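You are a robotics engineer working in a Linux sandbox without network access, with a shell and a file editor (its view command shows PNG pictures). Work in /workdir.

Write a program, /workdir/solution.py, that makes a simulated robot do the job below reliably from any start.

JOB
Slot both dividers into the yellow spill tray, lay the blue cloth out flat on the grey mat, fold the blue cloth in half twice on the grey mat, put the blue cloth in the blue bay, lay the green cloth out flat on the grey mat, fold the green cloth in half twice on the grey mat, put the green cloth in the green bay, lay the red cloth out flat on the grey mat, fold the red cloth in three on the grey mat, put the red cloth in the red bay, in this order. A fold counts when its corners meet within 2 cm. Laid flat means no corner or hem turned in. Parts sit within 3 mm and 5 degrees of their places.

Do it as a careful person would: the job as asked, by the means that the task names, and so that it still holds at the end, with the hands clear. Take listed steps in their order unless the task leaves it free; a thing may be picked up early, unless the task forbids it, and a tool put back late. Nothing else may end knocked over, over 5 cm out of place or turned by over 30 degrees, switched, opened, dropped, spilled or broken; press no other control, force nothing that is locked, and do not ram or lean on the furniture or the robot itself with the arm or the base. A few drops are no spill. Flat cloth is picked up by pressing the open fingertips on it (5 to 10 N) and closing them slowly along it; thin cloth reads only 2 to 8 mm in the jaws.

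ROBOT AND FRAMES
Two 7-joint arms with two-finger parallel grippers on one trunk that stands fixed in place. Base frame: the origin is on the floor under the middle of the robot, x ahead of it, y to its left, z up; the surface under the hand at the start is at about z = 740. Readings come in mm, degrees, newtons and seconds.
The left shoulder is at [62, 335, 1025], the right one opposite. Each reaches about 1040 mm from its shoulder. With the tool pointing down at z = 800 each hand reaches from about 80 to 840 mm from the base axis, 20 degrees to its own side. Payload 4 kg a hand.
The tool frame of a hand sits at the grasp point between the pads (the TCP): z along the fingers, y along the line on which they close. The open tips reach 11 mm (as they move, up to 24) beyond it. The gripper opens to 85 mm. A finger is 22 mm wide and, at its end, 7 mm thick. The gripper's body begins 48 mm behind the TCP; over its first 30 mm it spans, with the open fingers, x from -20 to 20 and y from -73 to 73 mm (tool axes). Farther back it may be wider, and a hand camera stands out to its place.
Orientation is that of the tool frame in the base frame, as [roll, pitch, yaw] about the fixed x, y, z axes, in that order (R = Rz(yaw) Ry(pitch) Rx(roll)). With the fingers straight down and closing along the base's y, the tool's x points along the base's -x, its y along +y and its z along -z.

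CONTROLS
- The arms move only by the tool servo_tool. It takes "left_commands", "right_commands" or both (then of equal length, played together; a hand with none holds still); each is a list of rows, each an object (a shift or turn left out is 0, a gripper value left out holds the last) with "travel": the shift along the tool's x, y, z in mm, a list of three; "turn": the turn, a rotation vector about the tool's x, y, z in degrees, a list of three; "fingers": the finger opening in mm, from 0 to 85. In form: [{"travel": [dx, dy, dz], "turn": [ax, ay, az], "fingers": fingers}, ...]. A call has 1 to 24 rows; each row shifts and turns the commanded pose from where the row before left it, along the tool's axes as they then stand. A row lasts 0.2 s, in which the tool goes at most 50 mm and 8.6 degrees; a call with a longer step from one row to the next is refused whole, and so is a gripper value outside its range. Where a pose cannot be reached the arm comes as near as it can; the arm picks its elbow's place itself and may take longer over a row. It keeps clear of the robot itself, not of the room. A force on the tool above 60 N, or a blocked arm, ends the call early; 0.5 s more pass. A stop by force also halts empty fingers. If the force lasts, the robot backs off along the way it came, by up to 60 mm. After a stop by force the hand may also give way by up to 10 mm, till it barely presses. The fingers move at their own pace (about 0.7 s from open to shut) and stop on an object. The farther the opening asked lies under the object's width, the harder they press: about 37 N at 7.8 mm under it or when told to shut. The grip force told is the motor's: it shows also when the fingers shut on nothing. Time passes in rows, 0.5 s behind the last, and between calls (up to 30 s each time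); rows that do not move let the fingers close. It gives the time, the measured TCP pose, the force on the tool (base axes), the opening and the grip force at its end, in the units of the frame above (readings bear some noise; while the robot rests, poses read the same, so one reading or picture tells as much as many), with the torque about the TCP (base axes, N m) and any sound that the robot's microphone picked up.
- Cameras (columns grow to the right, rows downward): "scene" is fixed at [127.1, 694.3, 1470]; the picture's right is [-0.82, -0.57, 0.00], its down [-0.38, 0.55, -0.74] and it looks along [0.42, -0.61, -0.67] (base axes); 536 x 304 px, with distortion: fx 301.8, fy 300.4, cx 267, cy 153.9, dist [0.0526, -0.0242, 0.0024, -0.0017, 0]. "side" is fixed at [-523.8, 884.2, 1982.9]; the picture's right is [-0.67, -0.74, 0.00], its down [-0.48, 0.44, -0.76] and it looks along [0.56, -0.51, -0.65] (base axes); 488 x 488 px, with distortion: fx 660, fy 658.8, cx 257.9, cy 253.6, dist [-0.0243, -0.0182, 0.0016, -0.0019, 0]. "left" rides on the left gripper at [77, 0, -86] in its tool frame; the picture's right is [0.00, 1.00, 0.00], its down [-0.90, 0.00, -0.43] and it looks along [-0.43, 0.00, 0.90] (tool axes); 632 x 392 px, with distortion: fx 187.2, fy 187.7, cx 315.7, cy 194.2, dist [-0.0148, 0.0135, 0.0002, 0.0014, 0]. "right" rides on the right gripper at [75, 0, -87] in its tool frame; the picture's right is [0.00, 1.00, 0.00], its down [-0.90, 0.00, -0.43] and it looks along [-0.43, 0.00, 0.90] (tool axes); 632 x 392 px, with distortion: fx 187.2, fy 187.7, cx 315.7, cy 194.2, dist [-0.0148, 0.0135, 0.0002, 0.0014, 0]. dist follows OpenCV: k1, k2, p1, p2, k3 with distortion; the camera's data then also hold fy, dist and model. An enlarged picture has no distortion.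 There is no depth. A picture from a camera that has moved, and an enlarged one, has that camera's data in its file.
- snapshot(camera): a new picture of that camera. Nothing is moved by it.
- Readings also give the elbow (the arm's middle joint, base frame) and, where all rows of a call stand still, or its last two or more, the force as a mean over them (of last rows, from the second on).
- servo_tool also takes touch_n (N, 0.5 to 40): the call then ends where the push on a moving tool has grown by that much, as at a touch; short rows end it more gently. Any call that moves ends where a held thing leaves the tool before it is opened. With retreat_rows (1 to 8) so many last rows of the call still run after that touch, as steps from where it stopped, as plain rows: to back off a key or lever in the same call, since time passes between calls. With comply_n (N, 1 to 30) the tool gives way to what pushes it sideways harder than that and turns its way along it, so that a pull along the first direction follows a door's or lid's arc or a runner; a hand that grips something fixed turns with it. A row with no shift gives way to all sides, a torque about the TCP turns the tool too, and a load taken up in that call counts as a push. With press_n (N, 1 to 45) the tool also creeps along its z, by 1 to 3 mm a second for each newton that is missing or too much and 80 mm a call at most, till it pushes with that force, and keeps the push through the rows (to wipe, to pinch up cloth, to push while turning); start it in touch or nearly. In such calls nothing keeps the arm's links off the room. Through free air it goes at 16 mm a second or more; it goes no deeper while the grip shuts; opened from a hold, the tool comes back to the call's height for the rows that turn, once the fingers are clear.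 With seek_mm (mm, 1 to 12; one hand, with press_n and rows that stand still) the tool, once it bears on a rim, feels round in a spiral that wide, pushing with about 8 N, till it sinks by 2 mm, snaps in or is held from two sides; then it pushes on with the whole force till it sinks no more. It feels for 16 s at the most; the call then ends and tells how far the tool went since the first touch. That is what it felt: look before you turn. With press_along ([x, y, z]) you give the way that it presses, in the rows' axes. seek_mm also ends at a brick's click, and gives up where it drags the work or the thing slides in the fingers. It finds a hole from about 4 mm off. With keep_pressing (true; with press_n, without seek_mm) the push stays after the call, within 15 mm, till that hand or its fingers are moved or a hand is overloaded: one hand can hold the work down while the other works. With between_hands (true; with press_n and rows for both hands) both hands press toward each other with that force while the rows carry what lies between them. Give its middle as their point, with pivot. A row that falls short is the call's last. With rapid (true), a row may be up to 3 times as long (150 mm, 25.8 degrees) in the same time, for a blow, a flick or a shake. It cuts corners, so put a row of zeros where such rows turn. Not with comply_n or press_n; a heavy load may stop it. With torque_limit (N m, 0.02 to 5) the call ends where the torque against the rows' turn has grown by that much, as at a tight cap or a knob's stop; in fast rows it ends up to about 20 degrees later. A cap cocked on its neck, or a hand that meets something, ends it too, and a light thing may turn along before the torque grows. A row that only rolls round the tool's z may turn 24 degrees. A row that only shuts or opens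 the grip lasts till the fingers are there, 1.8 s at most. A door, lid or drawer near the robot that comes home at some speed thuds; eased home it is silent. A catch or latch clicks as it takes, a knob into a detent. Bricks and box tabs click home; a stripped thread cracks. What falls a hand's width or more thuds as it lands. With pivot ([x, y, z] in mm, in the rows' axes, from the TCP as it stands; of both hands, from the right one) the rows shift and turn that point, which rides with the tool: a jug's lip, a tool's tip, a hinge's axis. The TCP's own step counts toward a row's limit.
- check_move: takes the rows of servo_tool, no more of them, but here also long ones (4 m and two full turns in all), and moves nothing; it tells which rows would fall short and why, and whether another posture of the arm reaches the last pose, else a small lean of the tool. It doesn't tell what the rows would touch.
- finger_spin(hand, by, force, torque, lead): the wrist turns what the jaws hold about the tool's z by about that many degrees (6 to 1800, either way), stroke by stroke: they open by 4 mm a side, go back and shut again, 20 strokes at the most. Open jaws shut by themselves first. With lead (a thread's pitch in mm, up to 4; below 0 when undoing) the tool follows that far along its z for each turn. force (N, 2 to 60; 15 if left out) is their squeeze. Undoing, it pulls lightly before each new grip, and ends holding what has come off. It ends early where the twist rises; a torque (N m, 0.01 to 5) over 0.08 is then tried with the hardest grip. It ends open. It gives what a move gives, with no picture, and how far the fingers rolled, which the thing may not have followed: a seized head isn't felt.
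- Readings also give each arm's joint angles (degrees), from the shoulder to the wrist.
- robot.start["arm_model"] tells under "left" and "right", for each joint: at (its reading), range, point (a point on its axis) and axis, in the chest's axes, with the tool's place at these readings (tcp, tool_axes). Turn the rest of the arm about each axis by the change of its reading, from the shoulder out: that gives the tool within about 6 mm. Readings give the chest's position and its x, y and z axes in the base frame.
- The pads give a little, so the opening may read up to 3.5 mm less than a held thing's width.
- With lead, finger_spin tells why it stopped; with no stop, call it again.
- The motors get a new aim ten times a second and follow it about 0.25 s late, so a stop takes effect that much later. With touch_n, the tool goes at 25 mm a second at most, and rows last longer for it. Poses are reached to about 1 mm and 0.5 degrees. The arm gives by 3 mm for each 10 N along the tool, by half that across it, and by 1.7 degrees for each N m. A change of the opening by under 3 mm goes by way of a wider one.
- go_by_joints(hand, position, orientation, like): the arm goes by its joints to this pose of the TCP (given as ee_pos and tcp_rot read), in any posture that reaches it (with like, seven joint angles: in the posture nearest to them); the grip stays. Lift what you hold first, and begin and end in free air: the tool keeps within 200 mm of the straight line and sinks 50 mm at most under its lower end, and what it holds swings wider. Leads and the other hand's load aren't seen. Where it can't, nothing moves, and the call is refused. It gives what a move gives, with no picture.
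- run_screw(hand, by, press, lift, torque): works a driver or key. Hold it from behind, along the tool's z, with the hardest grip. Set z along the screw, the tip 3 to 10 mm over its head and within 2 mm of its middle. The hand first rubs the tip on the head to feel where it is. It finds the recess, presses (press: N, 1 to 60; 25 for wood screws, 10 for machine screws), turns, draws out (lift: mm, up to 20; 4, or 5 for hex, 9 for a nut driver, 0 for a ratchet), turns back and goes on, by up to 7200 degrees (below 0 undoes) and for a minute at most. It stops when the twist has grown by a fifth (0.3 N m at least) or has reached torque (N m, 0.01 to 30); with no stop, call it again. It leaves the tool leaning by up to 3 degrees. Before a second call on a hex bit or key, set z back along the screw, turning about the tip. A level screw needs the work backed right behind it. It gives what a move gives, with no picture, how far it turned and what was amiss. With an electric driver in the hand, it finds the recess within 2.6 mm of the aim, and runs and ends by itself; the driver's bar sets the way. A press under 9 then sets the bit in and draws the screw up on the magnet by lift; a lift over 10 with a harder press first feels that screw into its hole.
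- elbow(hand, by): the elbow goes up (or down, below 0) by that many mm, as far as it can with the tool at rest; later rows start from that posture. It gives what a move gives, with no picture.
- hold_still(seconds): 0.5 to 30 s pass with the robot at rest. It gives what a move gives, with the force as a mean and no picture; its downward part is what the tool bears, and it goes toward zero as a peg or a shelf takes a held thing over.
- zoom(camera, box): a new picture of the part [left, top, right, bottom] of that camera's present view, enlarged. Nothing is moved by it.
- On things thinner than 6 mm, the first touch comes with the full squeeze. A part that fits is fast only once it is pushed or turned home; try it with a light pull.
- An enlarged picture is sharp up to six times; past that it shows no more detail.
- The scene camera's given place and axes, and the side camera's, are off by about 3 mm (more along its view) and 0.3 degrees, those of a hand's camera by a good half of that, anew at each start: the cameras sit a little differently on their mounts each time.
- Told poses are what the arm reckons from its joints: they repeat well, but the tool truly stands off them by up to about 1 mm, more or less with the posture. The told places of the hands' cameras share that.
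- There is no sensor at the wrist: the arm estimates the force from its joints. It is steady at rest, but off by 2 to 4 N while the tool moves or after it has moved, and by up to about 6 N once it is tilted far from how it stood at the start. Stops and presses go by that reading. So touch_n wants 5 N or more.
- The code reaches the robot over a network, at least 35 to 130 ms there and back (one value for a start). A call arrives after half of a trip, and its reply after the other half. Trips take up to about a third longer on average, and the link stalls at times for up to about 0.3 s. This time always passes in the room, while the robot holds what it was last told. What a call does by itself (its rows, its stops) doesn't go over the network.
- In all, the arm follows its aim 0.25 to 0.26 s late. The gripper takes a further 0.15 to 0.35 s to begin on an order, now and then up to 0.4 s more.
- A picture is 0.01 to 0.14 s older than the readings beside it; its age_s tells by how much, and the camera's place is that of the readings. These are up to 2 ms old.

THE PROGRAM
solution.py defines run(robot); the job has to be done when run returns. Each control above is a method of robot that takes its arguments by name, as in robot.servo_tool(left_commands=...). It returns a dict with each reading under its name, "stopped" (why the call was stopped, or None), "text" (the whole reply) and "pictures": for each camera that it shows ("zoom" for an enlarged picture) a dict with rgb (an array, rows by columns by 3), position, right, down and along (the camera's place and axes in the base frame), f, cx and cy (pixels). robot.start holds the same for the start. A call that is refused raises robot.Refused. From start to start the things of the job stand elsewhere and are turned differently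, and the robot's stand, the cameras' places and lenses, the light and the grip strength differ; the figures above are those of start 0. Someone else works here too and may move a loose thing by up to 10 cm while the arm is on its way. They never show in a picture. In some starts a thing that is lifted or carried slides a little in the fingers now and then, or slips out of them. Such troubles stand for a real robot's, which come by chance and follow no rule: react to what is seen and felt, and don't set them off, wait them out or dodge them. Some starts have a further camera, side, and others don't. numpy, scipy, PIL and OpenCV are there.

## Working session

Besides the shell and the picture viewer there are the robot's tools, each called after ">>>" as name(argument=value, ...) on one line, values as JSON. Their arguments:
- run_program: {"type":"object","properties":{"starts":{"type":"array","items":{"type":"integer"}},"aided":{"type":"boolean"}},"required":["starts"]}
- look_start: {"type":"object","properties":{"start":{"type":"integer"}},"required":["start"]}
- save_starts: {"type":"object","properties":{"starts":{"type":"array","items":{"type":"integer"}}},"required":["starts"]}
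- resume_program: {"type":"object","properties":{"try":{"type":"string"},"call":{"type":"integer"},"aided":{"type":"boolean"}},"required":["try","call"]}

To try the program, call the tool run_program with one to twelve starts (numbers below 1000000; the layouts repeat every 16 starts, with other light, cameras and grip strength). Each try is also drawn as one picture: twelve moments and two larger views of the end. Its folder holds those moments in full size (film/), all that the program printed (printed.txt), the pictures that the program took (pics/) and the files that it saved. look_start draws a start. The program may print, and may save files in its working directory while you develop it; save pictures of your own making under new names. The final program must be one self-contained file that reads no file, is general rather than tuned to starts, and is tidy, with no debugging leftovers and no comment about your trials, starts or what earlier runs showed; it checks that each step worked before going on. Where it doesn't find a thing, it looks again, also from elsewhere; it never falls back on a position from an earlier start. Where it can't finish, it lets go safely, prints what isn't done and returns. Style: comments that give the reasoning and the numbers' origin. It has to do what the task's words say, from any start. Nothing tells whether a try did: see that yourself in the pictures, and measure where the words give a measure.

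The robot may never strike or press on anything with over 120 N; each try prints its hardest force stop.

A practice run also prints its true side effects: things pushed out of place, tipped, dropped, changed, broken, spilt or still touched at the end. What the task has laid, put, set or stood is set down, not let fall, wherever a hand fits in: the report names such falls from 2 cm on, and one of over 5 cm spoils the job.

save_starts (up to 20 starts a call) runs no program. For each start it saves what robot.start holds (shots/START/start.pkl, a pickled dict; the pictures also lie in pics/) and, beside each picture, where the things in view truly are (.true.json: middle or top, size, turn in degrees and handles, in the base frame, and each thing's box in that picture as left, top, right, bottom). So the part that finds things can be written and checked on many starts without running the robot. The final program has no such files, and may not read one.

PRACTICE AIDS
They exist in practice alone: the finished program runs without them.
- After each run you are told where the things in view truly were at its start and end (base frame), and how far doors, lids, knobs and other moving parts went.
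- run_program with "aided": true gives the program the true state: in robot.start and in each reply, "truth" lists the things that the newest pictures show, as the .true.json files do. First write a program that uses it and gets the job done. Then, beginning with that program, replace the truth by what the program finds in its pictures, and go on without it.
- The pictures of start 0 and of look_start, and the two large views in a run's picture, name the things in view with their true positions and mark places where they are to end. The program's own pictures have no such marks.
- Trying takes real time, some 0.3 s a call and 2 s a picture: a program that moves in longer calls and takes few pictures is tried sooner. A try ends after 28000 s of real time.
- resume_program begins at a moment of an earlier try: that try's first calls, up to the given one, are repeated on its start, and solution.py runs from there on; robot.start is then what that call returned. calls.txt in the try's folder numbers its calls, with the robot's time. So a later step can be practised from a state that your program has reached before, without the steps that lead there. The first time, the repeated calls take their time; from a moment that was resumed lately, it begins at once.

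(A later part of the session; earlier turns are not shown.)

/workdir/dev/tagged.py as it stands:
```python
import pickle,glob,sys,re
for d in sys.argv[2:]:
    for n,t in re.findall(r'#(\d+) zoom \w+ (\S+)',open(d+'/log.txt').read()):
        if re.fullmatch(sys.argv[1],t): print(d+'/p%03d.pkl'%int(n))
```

```bash
cd /workdir; cat dev/d_cloth.py
```

```text
# ---------------------------------------------------------------- handling cloth

P = dict(tol=14., tries=1, short3=0., stow_bite=38., bite=30., tilt=3., force=7., apex=0.75, slant=50., lay_slant=15., fold_slant=35., slack=8.,
         open=26., sweep=20., arc=(62., 62.), tip=12., halve_side=20., brush=75., brush2=50., inset=5., lean=24, two=3.3, push=15., ops=14,
         low=3., back=0.8, slant2=48., over=0., bite2=32., lift=3., part=102., side2=14.)

PLEAT = 16.  # So much cloth goes into each side of a pleat in the jaws.

# Where a pose is out of reach: (a lean away from the shoulder, less of the slant asked for), in degrees; the least first.
EASINGS = sorted(itertools.product((0, 8, -8, 16, -16, 24, -24), (0, 10, 20, 35)), key=lambda e: abs(e[0]) + e[1])


def tip_pose(point, z, rot):
    """The pose with the shut fingertips over the point and their lowest edge at height z."""
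    return vec(point, z + 11 * abs(rot[2, 0]) + 7 * abs(rot[2, 1])) - TIP * rot[:, 2], rot


class Grip:
    """A pinch: the open jaws come down with their middle at `first` and shut at `point`, along
    `inward`. With a tilt, the finger on the side away from `inward` is the lower one."""

    def __init__(self, first, point, inward, width, tilt=0., lean=0., lean_cost=0.5):
        self.first, self.point, self.inward, self.width, self.tilt = first, point, inward, width, tilt
        self.lean = lean  # The lean wished for, toward the left of `inward`.
        self.lean_cost, self.slant_cost = lean_cost, 0.
        # The openings that tell of a good hold. Empty jaws read 0.1 mm or less, a pleat of one layer 1.5 to 3.
        self.gaps = 0.5, 20


def pleat(point, across, width=42., **options):
    """A pinch with both fingers on the cloth."""
    return Grip(point, point, across, width, **options)


def hem_grip(edge, inward, pinned=False, bite=None, lean_cost=0.5):
    """A pinch square to an edge, with the outer finger on the table beside it. The plain one draws
    the top layer toward the edge. In the pinned one the inner finger stays put while the outer
    one shoves all layers into the jaws, and the rest of the cloth lies still."""
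    bite = bite or P['bite']
    first = edge + (bite - 8) / 2 * inward
    return Grip(first, edge + bite * inward if pinned else first, inward, bite + 8, P['tilt'] if pinned else 2., lean_cost=lean_cost)


class Cloth:
    def __init__(self, rig, room, colour):
        self.rig, self.room, self.colour, self.size = rig, room, colour, vec(CLOTHS[colour])
        self.mat, self.z = room.mat, MAT_TOP
        self.place, self.ahead = None, np.zeros(2)
        self.missed = []

    # -- looking

    def view(self, place, radius, height):
        """The outline, if the cloth lies about there and is wholly in view."""
        rig = self.rig
        for _ in range(3):
            centre = vec(place, MAT_TOP + height)
            self.room.present('left', rig.view_pose('left', centre, 400, 0))
            shape = find_cloth(rig.close_up('left', ring(centre, radius, MAT_TOP)), self.colour, centre, self.mat, self.room.over_tray)
            if shape is None:
                break
            self.place = place = (shape.outline.min(0) + shape.outline.max(0)) / 2
            if shape.whole:
                return shape
            radius = max(radius + 40, 195)
        return None

    def look(self, radius=195., height=1.):
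        known = [] if self.place is None else [self.place]
        spots = self.room.search(lambda pic: spot_cloth(pic, self.colour, self.room.over_tray), self.mat + vec(150, 230))
        for place in itertools.chain(known, spots):
            shape = self.view(place, radius, height)
            if shape is not None:
                return shape
        raise Trouble('the %s cloth is not to be seen' % self.colour)

    # -- planning and doing one move of the cloth

    def ways(self, hand, grip, track):
        """All ways in which the hand can take the grip and follow the track of (place, height over
        the mat, swing about the vertical[, slant of the fingers, its heading]): a list of (cost, poses, bodies)."""
        rig, chain, found = self.rig, self.rig.chain[hand], []
        # At the pinch the hand leans only about the closing line, so that both fingers touch.
        for side, lean in itertools.product((90, -90), (0, 8, -8, 16, -16, 24, -24, 32, -32)):
            spin = heading(grip.inward) + side
            rot = tipped(grip.tilt, heading(grip.inward)) @ hand_down(spin, lean, spin)
            poses, cost, swung = [tip_pose(grip.point, self.z, rot)], grip.lean_cost * abs(lean * side / 90 - grip.lean), 0
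            postures = [chain.posture(*poses[0])]
            for xy, height, swing, *slant in track:
                if postures[-1] is None:
                    break
                degrees, toward = slant or (0, 0)
                turned = turn_about(UP, swing) @ rot
                for extra, short in EASINGS:
                    if short <= degrees:
                        pose = tip_pose(xy, self.z + height, tipped(extra, rig.outward(hand, xy)) @ tipped(degrees - short, toward) @ turned)
                        posture = chain.posture(*pose)
                        if posture is not None:
                            break
                # The wrist must not have to go round the other way, which would wring the cloth.
                wrung = abs(rig.tilt_and_spin(hand, *pose)[3] - rig.tilt_and_spin(hand, *poses[-1])[3] - swing + swung) > 120
                poses.append(pose)
                postures.append(None if wrung else posture)
                cost, swung = cost + 0.15 * abs(extra) + grip.slant_cost * short, swing
            if postures[-1] is not None:
                # With its wrist nearly straight the arm swings its elbow out, and on the right there is a wall.
                cost += 4 * (hand == 'right') * max(max(32 - q[5], 0) * (q[0] < 15) for q, _, _ in postures)
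                found.append((cost, poses, [chain.body(pose, posture) for pose, posture in zip(poses, postures)]))
        return sorted(found, key=lambda way: way[0])

    def plan(self, choices):
        """The best of the choices, each (cost, {hand: (grip, track)}, anything), as
        ({hand: (grip, poses)}, anything); or None."""
        best, least = None, np.inf
        for cost, jobs, note in sorted(choices, key=lambda c: c[0]):
            if cost >= least:
                break
            options = list(itertools.takewhile(bool, (self.ways(h, *job) for h, job in jobs.items())))
            for ways in itertools.product(*options) if len(options) == len(jobs) else ():
                total = cost + sum(w[0] for w in ways)
                if total >= least:
                    continue
                room = min(map(clearance, ways[0][2], ways[1][2])) if len(ways) == 2 else 50
                total += max(30 - room, 0)
                if room > 15 and total < least:
                    best, least = ({h: (jobs[h][0], w[1]) for h, w in zip(jobs, ways)}, note), total
        return best

    def work_jaws(self, jobs, start, end, shifts, force):
        """With the fingertips pressed on the cloth, go from one opening to another while the hands shift."""
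        rig = self.rig
        # The push must have built up before the fingers begin to move.
        rig.play({h: [{'fingers': float(start[h])}] * 8 for h in jobs}, press_n=force)
        for _ in range(4):
            left = {h: (end - rig.gap(h)) / (end - start[h]) for h in jobs}
            count = max(int(max(abs(end - rig.gap(h)) for h in jobs) // 4), 1)
            rows = {h: [{'fingers': float(f), 'travel': (rig.rot(h).T @ vec(shifts[h], 0) * left[h] / count).tolist()}
                        for f in np.linspace(min(rig.gap(h), 85), end, count + 1)[1:]] * any(map(norm, shifts.values())) + [{'fingers': float(end)}]
                    for h in jobs}
            # A call may end early where cloth slips about between the fingers.
            if not rig.play(rows, press_n=force):
                return

    def pinch(self, jobs):
        rig = self.rig
        widths = {h: grip.width for h, (grip, _) in jobs.items()}
        shoves = {h: grip.point - grip.first for h, (grip, _) in jobs.items()}
        firsts = {h: (poses[0][0] - vec(shoves[h], -1), poses[0][1]) for h, (_, poses) in jobs.items()}
        failed = list(jobs)
        if self.room.approach(firsts, widths):
            self.work_jaws(jobs, widths, 0, shoves, P['force'])
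            failed = [h for h, (grip, _) in jobs.items() if not grip.gaps[0] < rig.gap(h) < grip.gaps[1]]
            if not failed:
                self.missed = []
                return True
            # Opened on the cloth, the fingers draw the pleat out again.
            rig.play({h: [{'fingers': 0.8 * widths[h]}] for h in jobs}, press_n=5)
        self.missed += [jobs[h][0].point for h in failed]
        rig.move({h: (rig.pos(h) + 70 * UP, None) for h in jobs})
        return False

    def carry(self, jobs, step, first=1, last=None):
        """Follow the tracks to their ends even if a hand loses its hold, so that nothing is let fall."""
        self.rig.follow({h: poses[first:last] for h, (_, poses) in jobs.items()}, step)

    @staticmethod
    def landing(hem, ahead, swing, layers, slant):
        """The stages of a track that put a held hem down at `hem`; see set_down."""
        low, end, (behind, high) = 1.7 * layers + 3, hem - 2 * PLEAT * ahead, P['arc']
        return [(end, low, swing), (end + P['sweep'] * ahead, low, swing)] + [
            (hem - (P['tip'] + s) * ahead, low + z, swing, lean, heading(-ahead)) for s, z, lean in (
                (0.4 * behind, 0.6 * high, 0.5 * P['slant']), (behind, high, P['slant']), (0.3 * behind, 0.45 * high, slant), (0, 0, slant))]

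    def set_down(self, jobs):
        """The pinch has doubled the hem over, and the cloth keeps that crease. So the jaws open, stand the
        flap up, take it anew, bend it the other way and put it down."""
        rig = self.rig
        rig.set_fingers(jobs, P['open'])
        self.carry(jobs, 7, -5, -4)
        rig.set_fingers(jobs, 0)
        # Bent by one hand alone, the hem would draw the cloth askew.
        self.carry(jobs, 25, -4 if all(rig.gap(h) > 0.5 for h in jobs) else -1)
        self.withdraw(jobs)

    def withdraw(self, jobs, opening=14):
        """Open a little and draw the fingers back along themselves, then up."""
        rig = self.rig
        rig.set_fingers(jobs, opening)
        rig.move({h: [(rig.pos(h) - 28 * rig.rot(h)[:, 2] + z * UP, None) for z in (0, 60)] for h in jobs}, step=25)

    # -- laying out

    def drag_out(self, grip):
        """Lift the cloth by a corner till it hangs free, and trail it across the mat."""
        x, choices = np.clip(self.mat[0], 400, 450), []
        for turned, (hand, side) in itertools.product((0, 30, -30, 60, -60), (('left', 1), ('right', -1))):
            grip_ = pleat(grip.point, along(heading(grip.inward) + turned))
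            swing = wrap(90 - heading(grip_.inward), 180)
            path = ((330, norm(self.size)), (30, 90), (-100, 8)) if side > 0 else ((-150, norm(self.size) + 10), (90, 100), (220, 8))
            track = [(grip.point, 150, 0)] + [(vec(x, self.mat[1] + y), z, swing) for y, z in path]
            choices.append((abs(turned) / 2 + 40 * (side < 0), {hand: (grip_, track)}, -side * Y))
        plan = self.plan(choices)
        if plan and self.pinch(plan[0]):
            self.carry(plan[0], 45)
            self.withdraw(plan[0], 36)
            self.place, self.ahead = self.mat + 60 * Y, plan[1]
        return plan is not None

    def stretch(self, jobs, most):
        """Move the hands apart till the cloth is taut between them. Returns their spacing."""
        rig = self.rig
        a, b = ((rig.pos(h) + TIP * rig.rot(h)[:, 2])[:2] for h in jobs)
        out = dict(zip(jobs, (unit(a - b), unit(b - a))))
        # The force reads up to 4 N off while the arm moves.
        rig.move({h: (rig.pos(h) + vec(out[h], 0) * (most - norm(a - b)) / 2, None) for h in jobs}, step=4, touch_n=6)
        a, b = ((rig.pos(h) + TIP * rig.rot(h)[:, 2])[:2] for h in jobs)
        return norm(a - b) - P['slack']

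    def lay(self, grips, spacing, hem):
        """Lift the cloth by two grips, the first at a corner and the second some `spacing` mm away along the
        cloth, and trail it onto the mat. `hem` is the length of the hem if they are at its ends and it lies straight.
        The cloth is turned over by this, so that the pinched hem ends on top."""
        choices, chord = [], grips[1].point - grips[0].point
        inward = normal(unit(chord)) * (1 if normal(chord) @ (grips[0].inward + grips[1].inward) > 0 else -1)
        crosswise = spacing > self.size.max()
        for (ahead, cost), order, turns in itertools.product(((X, 0), (-X, 8), (-Y, -4)), (HANDS, HANDS[::-1]), (0, 1)):
            swing = wrap(heading(ahead) - heading(inward))
            swing -= turns * 360 * np.sign(swing)
            # The mat is longer along y, and so the cloth is to lie.
            wide, deep = self.size[::-1] if ahead[0] else self.size
            if abs(swing) > 190 or (hem and hem != wide) or (crosswise and ahead[1]):
                continue
            onward = turn_about(UP, swing)[:2, :2] @ unit(chord)
            middle = self.mat + 40 * crosswise * Y - max(wide - 28 - spacing, 0) * (not hem) / 2 * onward
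            deep = norm(self.size) / 2 + 25 if crosswise else deep
            hang = (deep if hem or crosswise else np.hypot(self.size.max(), self.size.max() - spacing)) - 25
            start = middle - (deep / 2 + (55 if ahead[0] > 0 else 25 if ahead[0] else 110)) * ahead
            jobs, centre = {}, grips[0].point + chord / 2
            for h, grip, side in zip(order, grips, (-0.5, 0.5)):
                turn = swing + wrap(heading(inward) - heading(grip.inward)) * (not crosswise)
                line, end = side * spacing * onward, middle + deep / 2 * ahead
                # Half way to the mat, the hem has made half of its swing.
                jobs[h] = grip, [(grip.point, 140, 0), ((centre + start) / 2 + turn_about(UP, swing / 2)[:2, :2] @ (side * chord), hang + 30, turn / 2),
                                 (start + side * norm(chord) * onward, hang + 30, turn), (start + line + 20 * ahead, hang - 5, turn),
                                 (end + line - 100 * ahead, 50, turn), (end + line - 60 * ahead, 20, turn)
                                 ] + self.landing(end + line, ahead, turn, 1, P['lay_slant'])[:1 if crosswise else None]
                grip.slant_cost = 0.15
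            choices.append((0.1 * abs(swing) + cost, jobs, (ahead, onward)))
        plan = self.plan(choices)
        if plan and self.pinch(plan[0]):
            jobs, (self.ahead, onward) = plan
            self.carry(jobs, 42, 1, 4)
            if not hem:
                more = self.stretch(jobs, min(spacing + 110, norm(self.size))) - spacing
                # The hand on the tray's side keeps clear of it.
< truncated lines 258-272 >
...tline)

        def grip_at(index):
            edge, inward = shape.outline[index % count], shape.inward[index % count]
            return pleat(edge + 21 * inward, inward, 34) if top_only else hem_grip(edge, inward)

        if shape.area > 0.85 * self.size.prod():
            for k in range(4):
                a, b = shape.quad[k], shape.quad[(k + 1) % 4]
                e, hem = unit(b - a), self.hem_length(shape.sides[k] + 6)
                beside = np.abs((shape.outline - a) @ normal(e)) < 5
                flaws = shape.missing[k] + shape.missing[(k + 1) % 4] + abs(shape.sides[k] - hem) + 100 * np.mean(shape.shadow[beside])
                points = [shape.outline[np.linalg.norm(shape.outline - p, axis=1).argmin()] for p in (a + 15 * e, b - 15 * e)]
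                found.append((400 - 4 * flaws, [hem_grip(p, normal(e)) for p in points], norm(points[0] - points[1]), hem))
        # A long straight side is likely a hem if it casts little shadow, ends at a right angle, and hung lowest and so lies hindmost.
        for start, length, angles in shape.straights():
            side = shape.span(start, 0, length)
            ends = [15 + 35 / np.tan(np.radians(np.clip(angle, 35, 90))) for angle in angles]
            grips = [grip_at(start + int(ends[0])), grip_at(start + length - int(ends[1]))][::1 if abs(angles[0] - 90) < abs(angles[1] - 90) else -1]
            trust = (0.85 + 0.25 * shape.inward[side].mean(0) @ self.ahead) / (1 + (np.mean(shape.shadow[side]) / 0.16) ** 2)
            trust /= 1 + (np.abs(vec(angles) - 90).min() / 25) ** 2
            spacing = norm(grips[1].point - grips[0].point)
            if 115 < spacing and length < self.size.max() + 12:
                found.append((trust * (spacing - 40), grips, spacing, None))
        # Any two corners of the cloth's own will do, whatever lies between them.
        rear = (shape.outline @ self.ahead).min() + 25 * norm(self.ahead)
        own = [1 / (1 + (c['doubt'] * (0.6 if c['tip'] @ self.ahead < rear else 0.85)) ** 3) for c in shape.corners]
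        for (corner, trust), (other, other_trust) in itertools.permutations(zip(shape.corners, own), 2):
            grips, length = [grip_at(corner['index'] + 14), grip_at(other['index'] - 14)], (other['index'] - corner['index']) % count
            apart, hem = norm(grips[1].point - grips[0].point), self.hem_length(length + 6)
            if length < count / 2 and 110 < apart < self.size.max() - 20:
                straight = abs(length - hem) < 20 and apart > hem - 42
                found.append((trust * other_trust * (300 if straight else 200), grips,
                              apart if straight else max(apart, self.size.min() - 28), hem if straight else None))
        # The two ends of a long narrow shape are opposite corners; hung by them, the cloth opens to a triangle.
        points = shape.outline[::4]
        a, b = (points[i] for i in divmod(int(np.linalg.norm(points[:, None] - points, axis=2).argmax()), len(points)))
        if norm(b - a) > 0.6 * norm(self.size):
            ends = [(p, unit(points[np.linalg.norm(points - p, axis=1) < 45].mean(0) - p)) for p in (a, b)]
            found.append((70 if shape.area < 0.48 * self.size.prod() else 30, [pleat(p + 18 * inward, inward) for p, inward in ends], norm(self.size) - 40, None))
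        for corner, trust in zip(shape.corners, own):
            inward = unit(corner['sides'][1] + corner['sides'][-1])
            found.append((45 * trust, [pleat(corner['tip'] + 18 * inward, inward)], None, None))
        return sorted(found, key=lambda f: -f[0] * 0.3 ** sum(norm(g.point - p) < 15 for g in f[1] for p in self.missed))

    def on_mat(self, shape):
        return (np.abs(shape.outline - self.mat) < MAT / 2 + 4).all()

    def is_flat(self, shape):
        """A hem that is turned in takes 16 mm or more off a side, and such a corner leaves a gap of 11 mm or more."""
        due = min((self.size[[0, 1, 0, 1]], self.size[[1, 0, 1, 0]]), key=lambda sides: norm(sides - shape.sides))
        return (np.abs(shape.sides - due).max() < 15 and shape.missing.max() < 9 and shape.area > 0.945 * self.size.prod()
                and self.on_mat(shape))

    def lay_flat(self):
        area, stalls = 0, 0
        for _ in range(P['ops']):
            shape = self.look()
            if self.is_flat(shape):
                return shape
            # A cloth that comes no further open has been held by two layers.
            stalls = stalls + 1 if 0.4 < shape.area / self.size.prod() < 0.8 and shape.area < 1.08 * area else 0
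            area = shape.area
            for _, grips, spacing, hem in self.offers(shape, stalls % 2 == 1):
                if self.lay(grips, spacing, hem) if spacing else self.drag_out(*grips):
                    break
        raise Trouble('the %s cloth does not lie flat' % self.colour)

    # -- folding

    def measure(self, side, due, layers):
        """The outline, if it is a rectangle of the due size (along the edge that faces `side`, and square to it) on the mat."""
        shape = self.look(170, 1.7 * layers - 1)
        fits = np.abs(shape.extent(side) - due).max() < P['tol'] and shape.area > 0.88 * np.prod(due)
        return shape if fits and self.on_mat(shape) else None

    def drape(self, choices):
        """Fold without touching a corner: lift the cloth by two pleats on the line of the fold, so that both parts hang
        down, and trail them onto the mat; the hinder part ends on top. Each choice is (cost, the two grips, the
        swing about the vertical, where their middle ends, the way of trailing, the lengths that hang, longest first)."""
        plans = []
        for (cost, grips, swing, end, ahead, hangs), order in itertools.product(choices, (HANDS, HANDS[::-1])):
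            # Each hem brushes along for a good way before more cloth comes down, or a curled one would be tucked under.
            slant = 30 if ahead[1] else 8
            stages = [(0, 6, slant), (0.2 * hangs[-1] + 5, 0.25 * hangs[-1] + 4, slant)]
            for hang in hangs[::-1]:
                run = stages[-1][0] + 0.8 * hang - stages[-1][1]
                stages += [(run + 10, 0.8 * hang, 0), (run + 10 + (P['brush'] if hang == hangs[0] else P['brush2']), 0.95 * hang, 0)]
            stages.append((stages[-1][0] + 10, hangs[0] + 30, 0))
            middle, jobs = (grips[0].point + grips[1].point) / 2, {}
            for h, grip in zip(order, grips):
                line = end + turn_about(UP, swing)[:2, :2] @ (grip.point - middle)
                jobs[h] = grip, [(grip.point, hangs[0] + 30, 0)] + [(line - s * ahead, z, swing, slant, heading(-ahead)) for s, z, slant in stages[::-1]]
                grip.slant_cost = 0.1
            plans.append((cost + 0.1 * abs(swing), jobs, (ahead, end - (hangs[0] / 2 - 10) * ahead)))
        plan = self.plan(plans)
        if plan is None or not self.pinch(plan[0]):
            return False
        jobs, (self.ahead, self.place) = plan
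        self.carry(jobs, 25)
        self.withdraw(jobs)
        return True

    def first_fold(self, shape, side, part, crease, ahead):
        """The choice for drape that folds so many mm at the edge facing `side` onto the rest, with the crease ending at `crease`."""
        a, b, c, d = shape.edge(side)
        e, depth = unit(b + c - a - d), norm(c + d - a - b) / 2
        length = self.hem_length(depth)
        middle, reach = (a + b + c + d) / 4 - (length / 2 - part) * normal(e), norm(b + c - a - d) / 4 - P['halve_side']
        grips = [pleat(middle + sign * reach * e, normal(e)) for sign in (-1, 1)]
        hangs = sorted({part - PLEAT, length - part - PLEAT}, reverse=True)
        return grips, wrap(heading(ahead) - heading(normal(e))), crease - PLEAT * ahead, ahead, hangs

    def fold_in_four(self, shape):
        half = self.size[0] / 2
        # The hands reach the open edge best some 470 mm from the robot's middle.
        crease = vec(np.clip(470, self.mat[0] - 5, self.mat[0] + 60) - half, self.mat[1])
        for _ in range(3):
            if self.drape([(0, *self.first_fold(shape, side, half, crease, -X)) for side in (X, Y, -Y)]):
                break
            shape = self.lay_flat()
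        shape = self.measure(X, (2 * half, half), 2)
        for _ in range(3):
            if shape is None:
                break
            if self.turn_over(shape, -Y, 4):
                return self.measure(X, (half, half), 4)
            shape = self.measure(X, (2 * half, half), 2)
        return None

    def turn_over(self, shape, side, layers):
        """Take the single hem that faces `side` over to the opposite edge, as one turns a page."""
        a, b, c, d = shape.edge(side)
        e, to_e = unit(b - a), unit(c - d)
        swing, reach, ahead = wrap(heading(to_e) - heading(e)), norm(c + d - a - b) / 2, normal(to_e)
        jobs, low = [], 1.7 * layers + P['low']
        for sign in (-1, 1):
            offset = sign * (norm(b - a) / 2 - 14)
            # Of two layers, a leaning finger lets the lower hem slip through; at the crease that does no harm.
            loose = layers != 4 or offset * e @ X > 0
            hem, target = (a + b) / 2 + offset * e, (c + d) / 2 + offset * to_e + P['over'] * ahead
            grip = hem_grip(hem, normal(e), True, P['bite2'] if layers == 4 else None, 3 if loose and layers == 4 else 0.5)
            grip.gaps, grip.slant_cost = (0.5, 12), 0.4 if loose else 0.1

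            def page(angle, free, slant=0):
                """The stage with so much of the page raised by the angle, as it would stand if it were stiff."""
                x, z = free * along(180 - angle)
                share = 0.5 + x / reach
                return hem + share * (target - hem), max(z, low), swing * share, slant, heading(-ahead)

            first, second = reach / 2 - 2 * PLEAT, reach / 2 - P['tip']
            track = [page(angle, first) for angle in (20, 70, 120, 160, 180)] + [page(180, first + P['sweep'])]
            track += [page(angle, share * second) for angle, share in ((150, 0.95), (100, 0.9), (50, 0.85), (0, P['back']))]
            track += [page(angle, share * second, slant * P['slant2']) for angle, share, slant in ((45, 0.9, 0), (90, 0.95, 0.4), (135, 0.97, 0.8), (165, 1, 1), (174, 1, 1))]
            jobs.append((grip, track))
        plan = self.plan([(0, dict(zip(order, jobs)), None) for order in (HANDS, HANDS[::-1])])
        if plan is None or not self.pinch(plan[0]):
            return False
        jobs = plan[0]
        self.carry(jobs, 25, 1, 6)
        self.rig.set_fingers(jobs, P['open'])
        self.carry(jobs, 7, 6, 7)
        self.rig.set_fingers(jobs, 0)
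        if all(self.rig.gap(h) > 0.5 for h in jobs):
            self.carry(jobs, 25, 7, 11)
            self.carry(jobs, 25, 11)
        else:
            self.carry(jobs, 25, -1)
        self.withdraw(jobs)
        self.place = (c + d) / 2 - reach / 4 * ahead
        return True

    def fold_in_three(self, shape):
        """Like a letter: one third is laid in, and the other over it."""
        wide, third = self.size[0], self.size[1] / 3
        # The right hand cannot lean as the last move needs beyond y = 200, so the fold goes to the left only on a mat that lies far to the right.
        ways = ((20 * (self.mat[1] > 35), self.mat + 150 * Y, Y), (10, self.mat - 115 * Y, -Y))
        for _ in range(3):
            ends = [side for side in (X, -X, Y, -Y) if shape.extent(side)[0] < shape.extent(side)[1]]
            if self.drape([(cost, *self.first_fold(shape, side, P['part'], *way)) for side in ends for cost, *way in ways]):
                break
            shape = self.lay_flat()
        for _ in range(3):
            shape = self.measure(Y, (wide, 2 * third + 6), 1.5)
            if shape is None:
                break
            if self.turn_over(shape, -self.ahead, 3):
                return self.measure(Y, (wide, third + 3), 3)
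        return None

    # -- stowing

    def slide_in(self, shape):
        """The choices for drawing the packet by the middle of its crease over the tray's wall into the bay behind it."""
        room, (edge, e), depth = self.room, shape.middle_of_edge(-Y), shape.extent(-Y)[1]
        grip = hem_grip(edge, normal(e), pinned=True, bite=P['stow_bite'], lean_cost=1)
        (x, y), wall = room.labels[self.colour], TRAY[1] / 2
        end, swing = y - depth / 2 + 2 * PLEAT, wrap(room.tray[2] + 90 - heading(grip.inward))
        track = [(grip.point, 12, 0)] + [(room.in_tray(vec(x, y)), z, swing) for y, z in (
            (wall + 45, 40), (wall + 10, 52), (wall - 40, 52), (end - 6, 42), (end - 6, 20), (end, 12))]
        return [(0, {'right': (grip, track)}, None)]

    def lower_in(self, shape):
        """The choices for lifting the strip by one end and trailing it along its bay, the same side up."""
        choices, bay = [], self.room.in_tray(self.room.labels[self.colour])
        for side, way in itertools.product((X, -X), (1, -1)):
            (edge, e), length, ahead = shape.middle_of_edge(side), shape.extent(side)[1], way * along(self.room.tray[2])
            inward = normal(e)
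            grip = hem_grip(edge, inward, pinned=True, bite=P['stow_bite'], lean_cost=3)
            hang, floor, swing = length - 2 * PLEAT, FLOOR - MAT_TOP, wrap(heading(ahead) - heading(-inward))
            end, tail = bay + (length / 2 - 2 * PLEAT + 5) * ahead, bay - (length / 2 + 8) * ahead
            track = [(grip.point + 0.3 * hang * inward, 0.7 * hang, 0), (grip.point + 0.8 * hang * inward, hang + 65, 0),
                     (tail, hang + 65, swing), (tail, floor + hang + 5, swing)]
            track += [(end - hang * s * ahead, floor + 8 + hang * z, swing) for s, z in ((0.75, 0.85), (0.3, 0.4), (0, 0))]
            choices.append((0.1 * abs(swing), {'right': (grip, track)}, None))
        return choices

    def deliver(self, choices):
        plan = self.plan(choices)
        if plan is None or not self.pinch(plan[0]):
            return False
        self.carry(plan[0], 25)
        self.rig.set_fingers(plan[0], 30)
        self.rig.move({'right': (self.rig.pos('right') + 90 * UP, None)}, step=30)
        return True

    def seen_in_bay(self):
        rig, room = self.rig, self.room
        centre = vec(room.in_tray(room.labels[self.colour]), FLOOR + 6)
        room.present('right', rig.view_pose('right', centre, 360, 0))
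        return find_cloth(rig.close_up('right', ring(centre, 170, FLOOR)), self.colour, centre, self.mat)

    def put_away(self):
        square = self.size[0] == self.size[1]
        for _ in range(P['tries']):
            shape = (self.fold_in_four if square else self.fold_in_three)(self.lay_flat())
            for _ in range(3 * bool(shape)):
                if self.deliver((self.slide_in if square else self.lower_in)(shape)):
                    return self.seen_in_bay()
                shape = self.look(170, 5)
        raise Trouble('the %s cloth is not folded' % self.colour)
```

>>> resume_program(try="043_start5", call=29, aided=true)

```text
start 5: the program ran to its end; ended at 151 s after 39 calls; force stops 1, the hardest at 65 N; side effects: none; picture: runs/044_start5/film.png
truly, at the start (base frame, mm): long divider middle [889.0, -279.0, 760.0], turned -86.0 degrees; short divider middle [727.0, -247.0, 765.0], turned -96.0 degrees; blue cloth middle [448.0, 350.0, 755.0], its own corners [[412.0, 415.0, 741.0], [390.0, 321.0, 747.0], [525.0, 230.0, 744.0], [513.0, 457.0, 741.0]], 46% lying open; grey mat top [475.0, 10.0, 741.0], turned -90.0 degrees; blue bay top [419.0, -272.0, 744.0], turned -90.0 degrees; green cloth middle [686.0, 363.0, 754.0], its own corners [[691.0, 402.0, 741.0], [774.0, 373.0, 755.0], [682.0, 422.0, 763.0], [573.0, 361.0, 741.0]], 29% lying open; green bay top [590.0, -272.0, 744.0], turned -90.0 degrees; red cloth middle [800.0, 99.0, 760.0], its own corners [[771.0, 132.0, 741.0], [794.0, -2.0, 742.0], [762.0, 104.0, 780.0], [789.0, 221.0, 741.0]], 26% lying open; red bay top [505.0, -424.0, 744.0], turned -90.0 degrees; spill tray middle [505.0, -340.0, 757.0], turned -90.0 degrees
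truly, at the end (base frame, mm): long divider middle [889.0, -279.0, 760.0], turned -86.0 degrees; short divider middle [727.0, -247.0, 765.0], turned -96.0 degrees; blue cloth middle [418.0, 42.0, 748.0], its own corners [[467.0, 129.0, 746.0], [452.0, 125.0, 756.0], [507.0, -37.0, 752.0], [465.0, 129.0, 742.0]], 35% lying open; grey mat top [475.0, 10.0, 741.0], turned -90.0 degrees; blue bay top [419.0, -260.0, 744.0], turned -92.0 degrees; green cloth middle [686.0, 363.0, 754.0], its own corners [[691.0, 402.0, 741.0], [774.0, 373.0, 755.0], [682.0, 422.0, 763.0], [573.0, 361.0, 741.0]], 29% lying open; green bay top [589.0, -267.0, 744.0], turned -92.0 degrees; red cloth middle [800.0, 99.0, 760.0], its own corners [[771.0, 132.0, 741.0], [794.0, -2.0, 742.0], [762.0, 104.0, 780.0], [789.0, 221.0, 741.0]], 26% lying open; red bay top [498.0, -415.0, 744.0], turned -92.0 degrees; spill tray middle [501.0, -331.0, 757.0], turned -92.0 degrees; divider stand middle [749.0, -249.0, 748.0], turned -96.0 degrees
```

```bash
cd /workdir; cat runs/044_start5/log.txt | cut -c1-260; RAW=1 python3 dev/show.py 3 600 $(python3 dev/tagged.py 'up|in|down|shut|mid|end|side' runs/044_*)
```

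```text
 143 /workdir/runs/044_start5
 143 OP begin blue
 144 #1 t=81.1  L p=[ 373.4   11.9 1051.6] F=[-0.8  2.9 -1.9] gap=14.0 q=[ 44  19  -3  82   1  79 -46] R p=[ 420.1 -369.8  960.1] F=[-2.4 -1.6 -1.1] gap=14.0 q=[-18  14 -15 108   4  58   2] 
 144    K [[473, 137, 744], [470, -119, 745], [469, -122, 742], [471, 133, 742]]
 145 #2 zoom left begin blue
 146 STATE 0.5 752.0 edges [  5. 256.   4. 255.] diag 259 252 [[473, 137, 744], [470, -119, 745], [469, -122, 742], [471, 133, 742]]
 146 SEEN 33336 [258. 129. 260. 130.] [0. 1. 6. 3.] [[345, 139], [347, -119], [475, -121], [475, 140]] EXT [261. 132.]
 146 OP foldC
 146 PLAN [('left', 16)] [43]
 148 #3 t=84.9  L p=[353.2 -78.3 836.1] F=[-0.7  2.7 -0.1] gap=30.0 q=[  54   33    7  108  -27   28 -115] R p=[ 420.2 -370.   960. ] F=[-0.7 -0.7 -1.9] gap=14.0 q=[-19  14 -15 108   4  59   2] 
 148    K [[473, 137, 744], [470, -119, 745], [469, -122, 742], [471, 133, 742]]
 150 #4 t=85.9  L p=[352.2 -77.6 767.9] F=[-1.1  1.8 -1.1] gap=30.0 q=[  49   41    0  111  -32   17 -108] 
 150    K [[473, 137, 744], [470, -119, 745], [469, -122, 742], [471, 133, 742]]
 154 #5 t=88.1 {'press_n': 7.0} L p=[352.7 -78.2 767.7] F=[-2.5  5.8  5.7] gap=30.4 q=[  49   41    0  110  -32   17 -108] 
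 154    K [[473, 137, 744], [470, -119, 745], [469, -122, 742], [471, 133, 742]]
 161 #6 t=90.3 {'press_n': 7.0} L p=[366.8 -80.  770.5] F=[-3.2  1.8  6.1] gap=4.1 q=[  48   42    0  109  -31   18 -107] 
 161    K [[469, 131, 744], [465, -123, 744], [466, -123, 742], [468, 130, 742]]
 161 GAPS [4.1]
 161 PINCH [4.1] [107] [1]
 170 #7 t=92.9  L p=[368.3 -73.2 819.2] F=[0.1 2.6 0.1] gap=3.2 q=[ 95  43  32 125 -59 -16 -95] 
 170    K [[467, 131, 744], [460, -121, 745], [460, -124, 742], [466, 130, 742]]
 170    corner in tool left [-21.   21.1 123.7]
 170 reach True
 175 #8 t=95.1  R p=[ 397.6 -155.1  803.2] F=[ 1.7 -0.5  2.5] gap=66.8 q=[-30  47 -36 127 -47  20  48] 
 175    K [[467, 131, 744], [460, -121, 745], [460, -124, 742], [466, 130, 742]]
 177 #9 zoom scene up
 178 #10 zoom right up
 183 #11 t=96.8  R p=[ 402.7 -102.   787.9] F=[ -1.1 -24.   26.9] gap=68.7 q=[-21  50 -40 127 -53   9  45] 
 183    K [[466, 130, 745], [450, -82, 789], [446, -120, 742], [465, 129, 742]]
 184 #12 zoom right in
 188 #13 t=98.3  L p=[357.6 -77.4 791.8] F=[0.2 2.7 0.2] gap=3.2 q=[ 94  47  27 125 -58 -20 -99] R p=[406.5 -93.9 789.8] F=[-0.2 -9.4 16.8] gap=75.2 q=[-20  50 -41 126 -54   9  44] !! stopped in row 5 (right hand): the force on the tool passed its limit at 65 
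 188    K [[466, 130, 745], [438, -93, 782], [450, -122, 742], [465, 129, 742]]
 189 #14 zoom scene down
 190 #15 zoom right down
 197 #16 t=101.0  R p=[ 411.6 -103.4  779.9] F=[-1.5 10.3 14.3] gap=28.0 q=[-23  53 -39 124 -50  13  46] 
 197    K [[466, 130, 745], [433, -98, 772], [454, -125, 742], [465, 129, 742]]
 205 #17 t=103.2  R p=[ 414.8 -113.4  774.2] F=[ 0.2 19.3 31. ] gap=1.5 q=[-24  54 -39 124 -49  12  48] 
 205    K [[466, 130, 745], [434, -111, 751], [454, -125, 742], [465, 129, 742]]
 207 #18 t=103.9  R p=[ 414.9 -113.6  774.2] F=[ 0.6 18.2 31.1] gap=1.5 q=[-24  54 -39 124 -49  12  48] 
 207    K [[466, 130, 745], [434, -111, 751], [454, -125, 742], [465, 129, 742]]
 207 SCOOP 1.5
 209 #19 zoom right shut
 209 ENDGAP [3.2]
 212 #20 t=105.2  L p=[357.8 -77.6 792.7] F=[ 1.9  3.  -0.1] gap=14.4 q=[ 94  47  27 125 -58 -20 -99] 
 212    K [[466, 130, 745], [434, -111, 751], [455, -125, 742], [465, 129, 742]]
 217 #21 t=106.9  L p=[339.7 -71.7 872.5] F=[ 0.2  3.8 -1.1] gap=14.4 q=[100  34  32 125 -92 -18 -60] 
 217    K [[466, 129, 745], [434, -111, 751], [455, -125, 742], [465, 129, 742]]
 232 #22 t=111.8  L p=[419.6 350.3 960.7] F=[-0.5  1.  -0.3] gap=14.4 q=[ -54   29  -72  107 -150  -66  152] 
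 232    K [[466, 129, 745], [435, -112, 751], [455, -125, 742], [465, 129, 742]]
 232 END SLANT -32.0
 242 #23 t=115.0  R p=[417.7  -5.4 860. ] F=[ 0.8 -2.4  0.7] gap=1.5 q=[ 54  35  20  96 -16  50 -28] 
 242    K [[467, 129, 745], [429, -20, 842], [455, -125, 742], [465, 129, 742]]
 243 #24 zoom scene mid
 251 #25 t=117.9  R p=[414.1  97.1 839.7] F=[-2.3 -2.5 -1.3] gap=1.5 q=[ 67  69  27  38  -4 102 -50] !! right hand out of reach, approached as far as the arm can: row 7 (row 7: the arm would meet the other arm; short by 19.0 mm and 1.0 degrees)
 251    K [[467, 129, 745], [428, 75, 834], [507, -36, 752], [465, 129, 742]]
 253 #26 zoom right end
 253 ENDGAP [1.5]
 256 #27 t=119.3  R p=[414.2  97.3 840. ] F=[-1.8 -2.6 -1.1] gap=13.6 q=[ 67  69  27  38  -4 102 -50] 
 256    K [[467, 129, 746], [452, 125, 756], [507, -37, 752], [465, 129, 742]]
 259 #28 t=122.9  R p=[413.4 105.1 851.6] F=[-2.5 -2.8 -1.6] gap=13.6 q=[ 49  75 -50  32  58 115 -72] !! right hand out of reach, approached as far as the arm can: row 2 (row 2: the arm would meet the other arm; short by 14.0 mm and 0.0 degrees)
 259    K [[467, 129, 746], [452, 125, 756], [507, -37, 752], [465, 129, 742]]
 260 #29 t=123.7  L p=[419.7 349.9 960.5] F=[-2.3  1.4 -1.2] gap=14.4 q=[ -53   29  -71  108 -150  -66  151] 
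 260    K [[467, 129, 746], [452, 125, 756], [507, -37, 752], [465, 129, 742]]
 261 #30 t=124.5  L p=[419.7 349.9 960.6] F=[-2.4  1.5 -1.4] gap=14.4 q=[ -53   29  -71  108 -150  -66  151] 
 261    K [[467, 129, 746], [452, 125, 756], [507, -37, 752], [465, 129, 742]]
 264 #31 t=128.3  L p=[ 383.1  105.8 1043.9] F=[-2.7  1.2 -0.3] gap=14.4 q=[ -12   25  -68   91 -156  -80  121] R p=[ 420.2 -308.2  946.7] F=[-0.9 -3.5 -1.7] gap=13.6 q=[-45  41 -84 109  46  75 -53] !! the right upper arm leant on something, up to 70 N | stopp
 264    K [[467, 129, 746], [452, 125, 756], [507, -37, 752], [465, 129, 742]]
 272 #32 t=140.3 {'hand': 'left'} L p=[ 378.3   75.1 1055.1] F=[-2.2  1.9 -2. ] gap=14.4 q=[ 36  14  -3  89   1  77 -39] 
 276 #33 t=144.8 {'hand': 'right'} R p=[ 419.9 -370.2  960.2] F=[-1.7 -2.2  0. ] gap=13.6 q=[ -6  13   0 109   0  58   7] 
 277 #34 zoom left foldC
 278 STATE 0.35 776.0 edges [  4.  18. 171. 172.] diag 171 20 [[467, 129, 746], [452, 125, 756], [507, -37, 752], [465, 129, 742]]
 278 SEEN 22027 [128. 178. 222. 119.] [ 2.  1. 32.  0.] [[340, 125], [348, -2], [506, -86], [459, 131]] EXT [218. 149.]
 281 #35 t=148.7  L p=[416.7 277.7 890.9] F=[-2.4  2.1 -1.1] gap=85.3 q=[ -7  30  19 117 -49  66 -31] R p=[ 419.9 -370.3  960.1] F=[ 1.2 -2.2 -0.6] gap=13.6 q=[ -6  13   0 109   0  58   7] 
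 281    K [[467, 129, 746], [452, 125, 756], [507, -37, 752], [465, 129, 742]]
 282 #36 t=149.7  L p=[417.3 277.4 829.6] F=[-2.8  1.9 -1.3] gap=85.3 q=[ -9  38  17 119 -55  58 -22] 
 282    K [[467, 129, 746], [452, 125, 756], [507, -37, 752], [465, 129, 742]]
 283 #37 zoom left side
 284 #38 t=151.1  L p=[416.3 275.9 929.9] F=[-2.2  2.1 -0.5] gap=85.3 q=[ -6  24  20 115 -45  69 -37] 
 284    K [[467, 129, 746], [452, 125, 756], [507, -37, 752], [465, 129, 742]]
```

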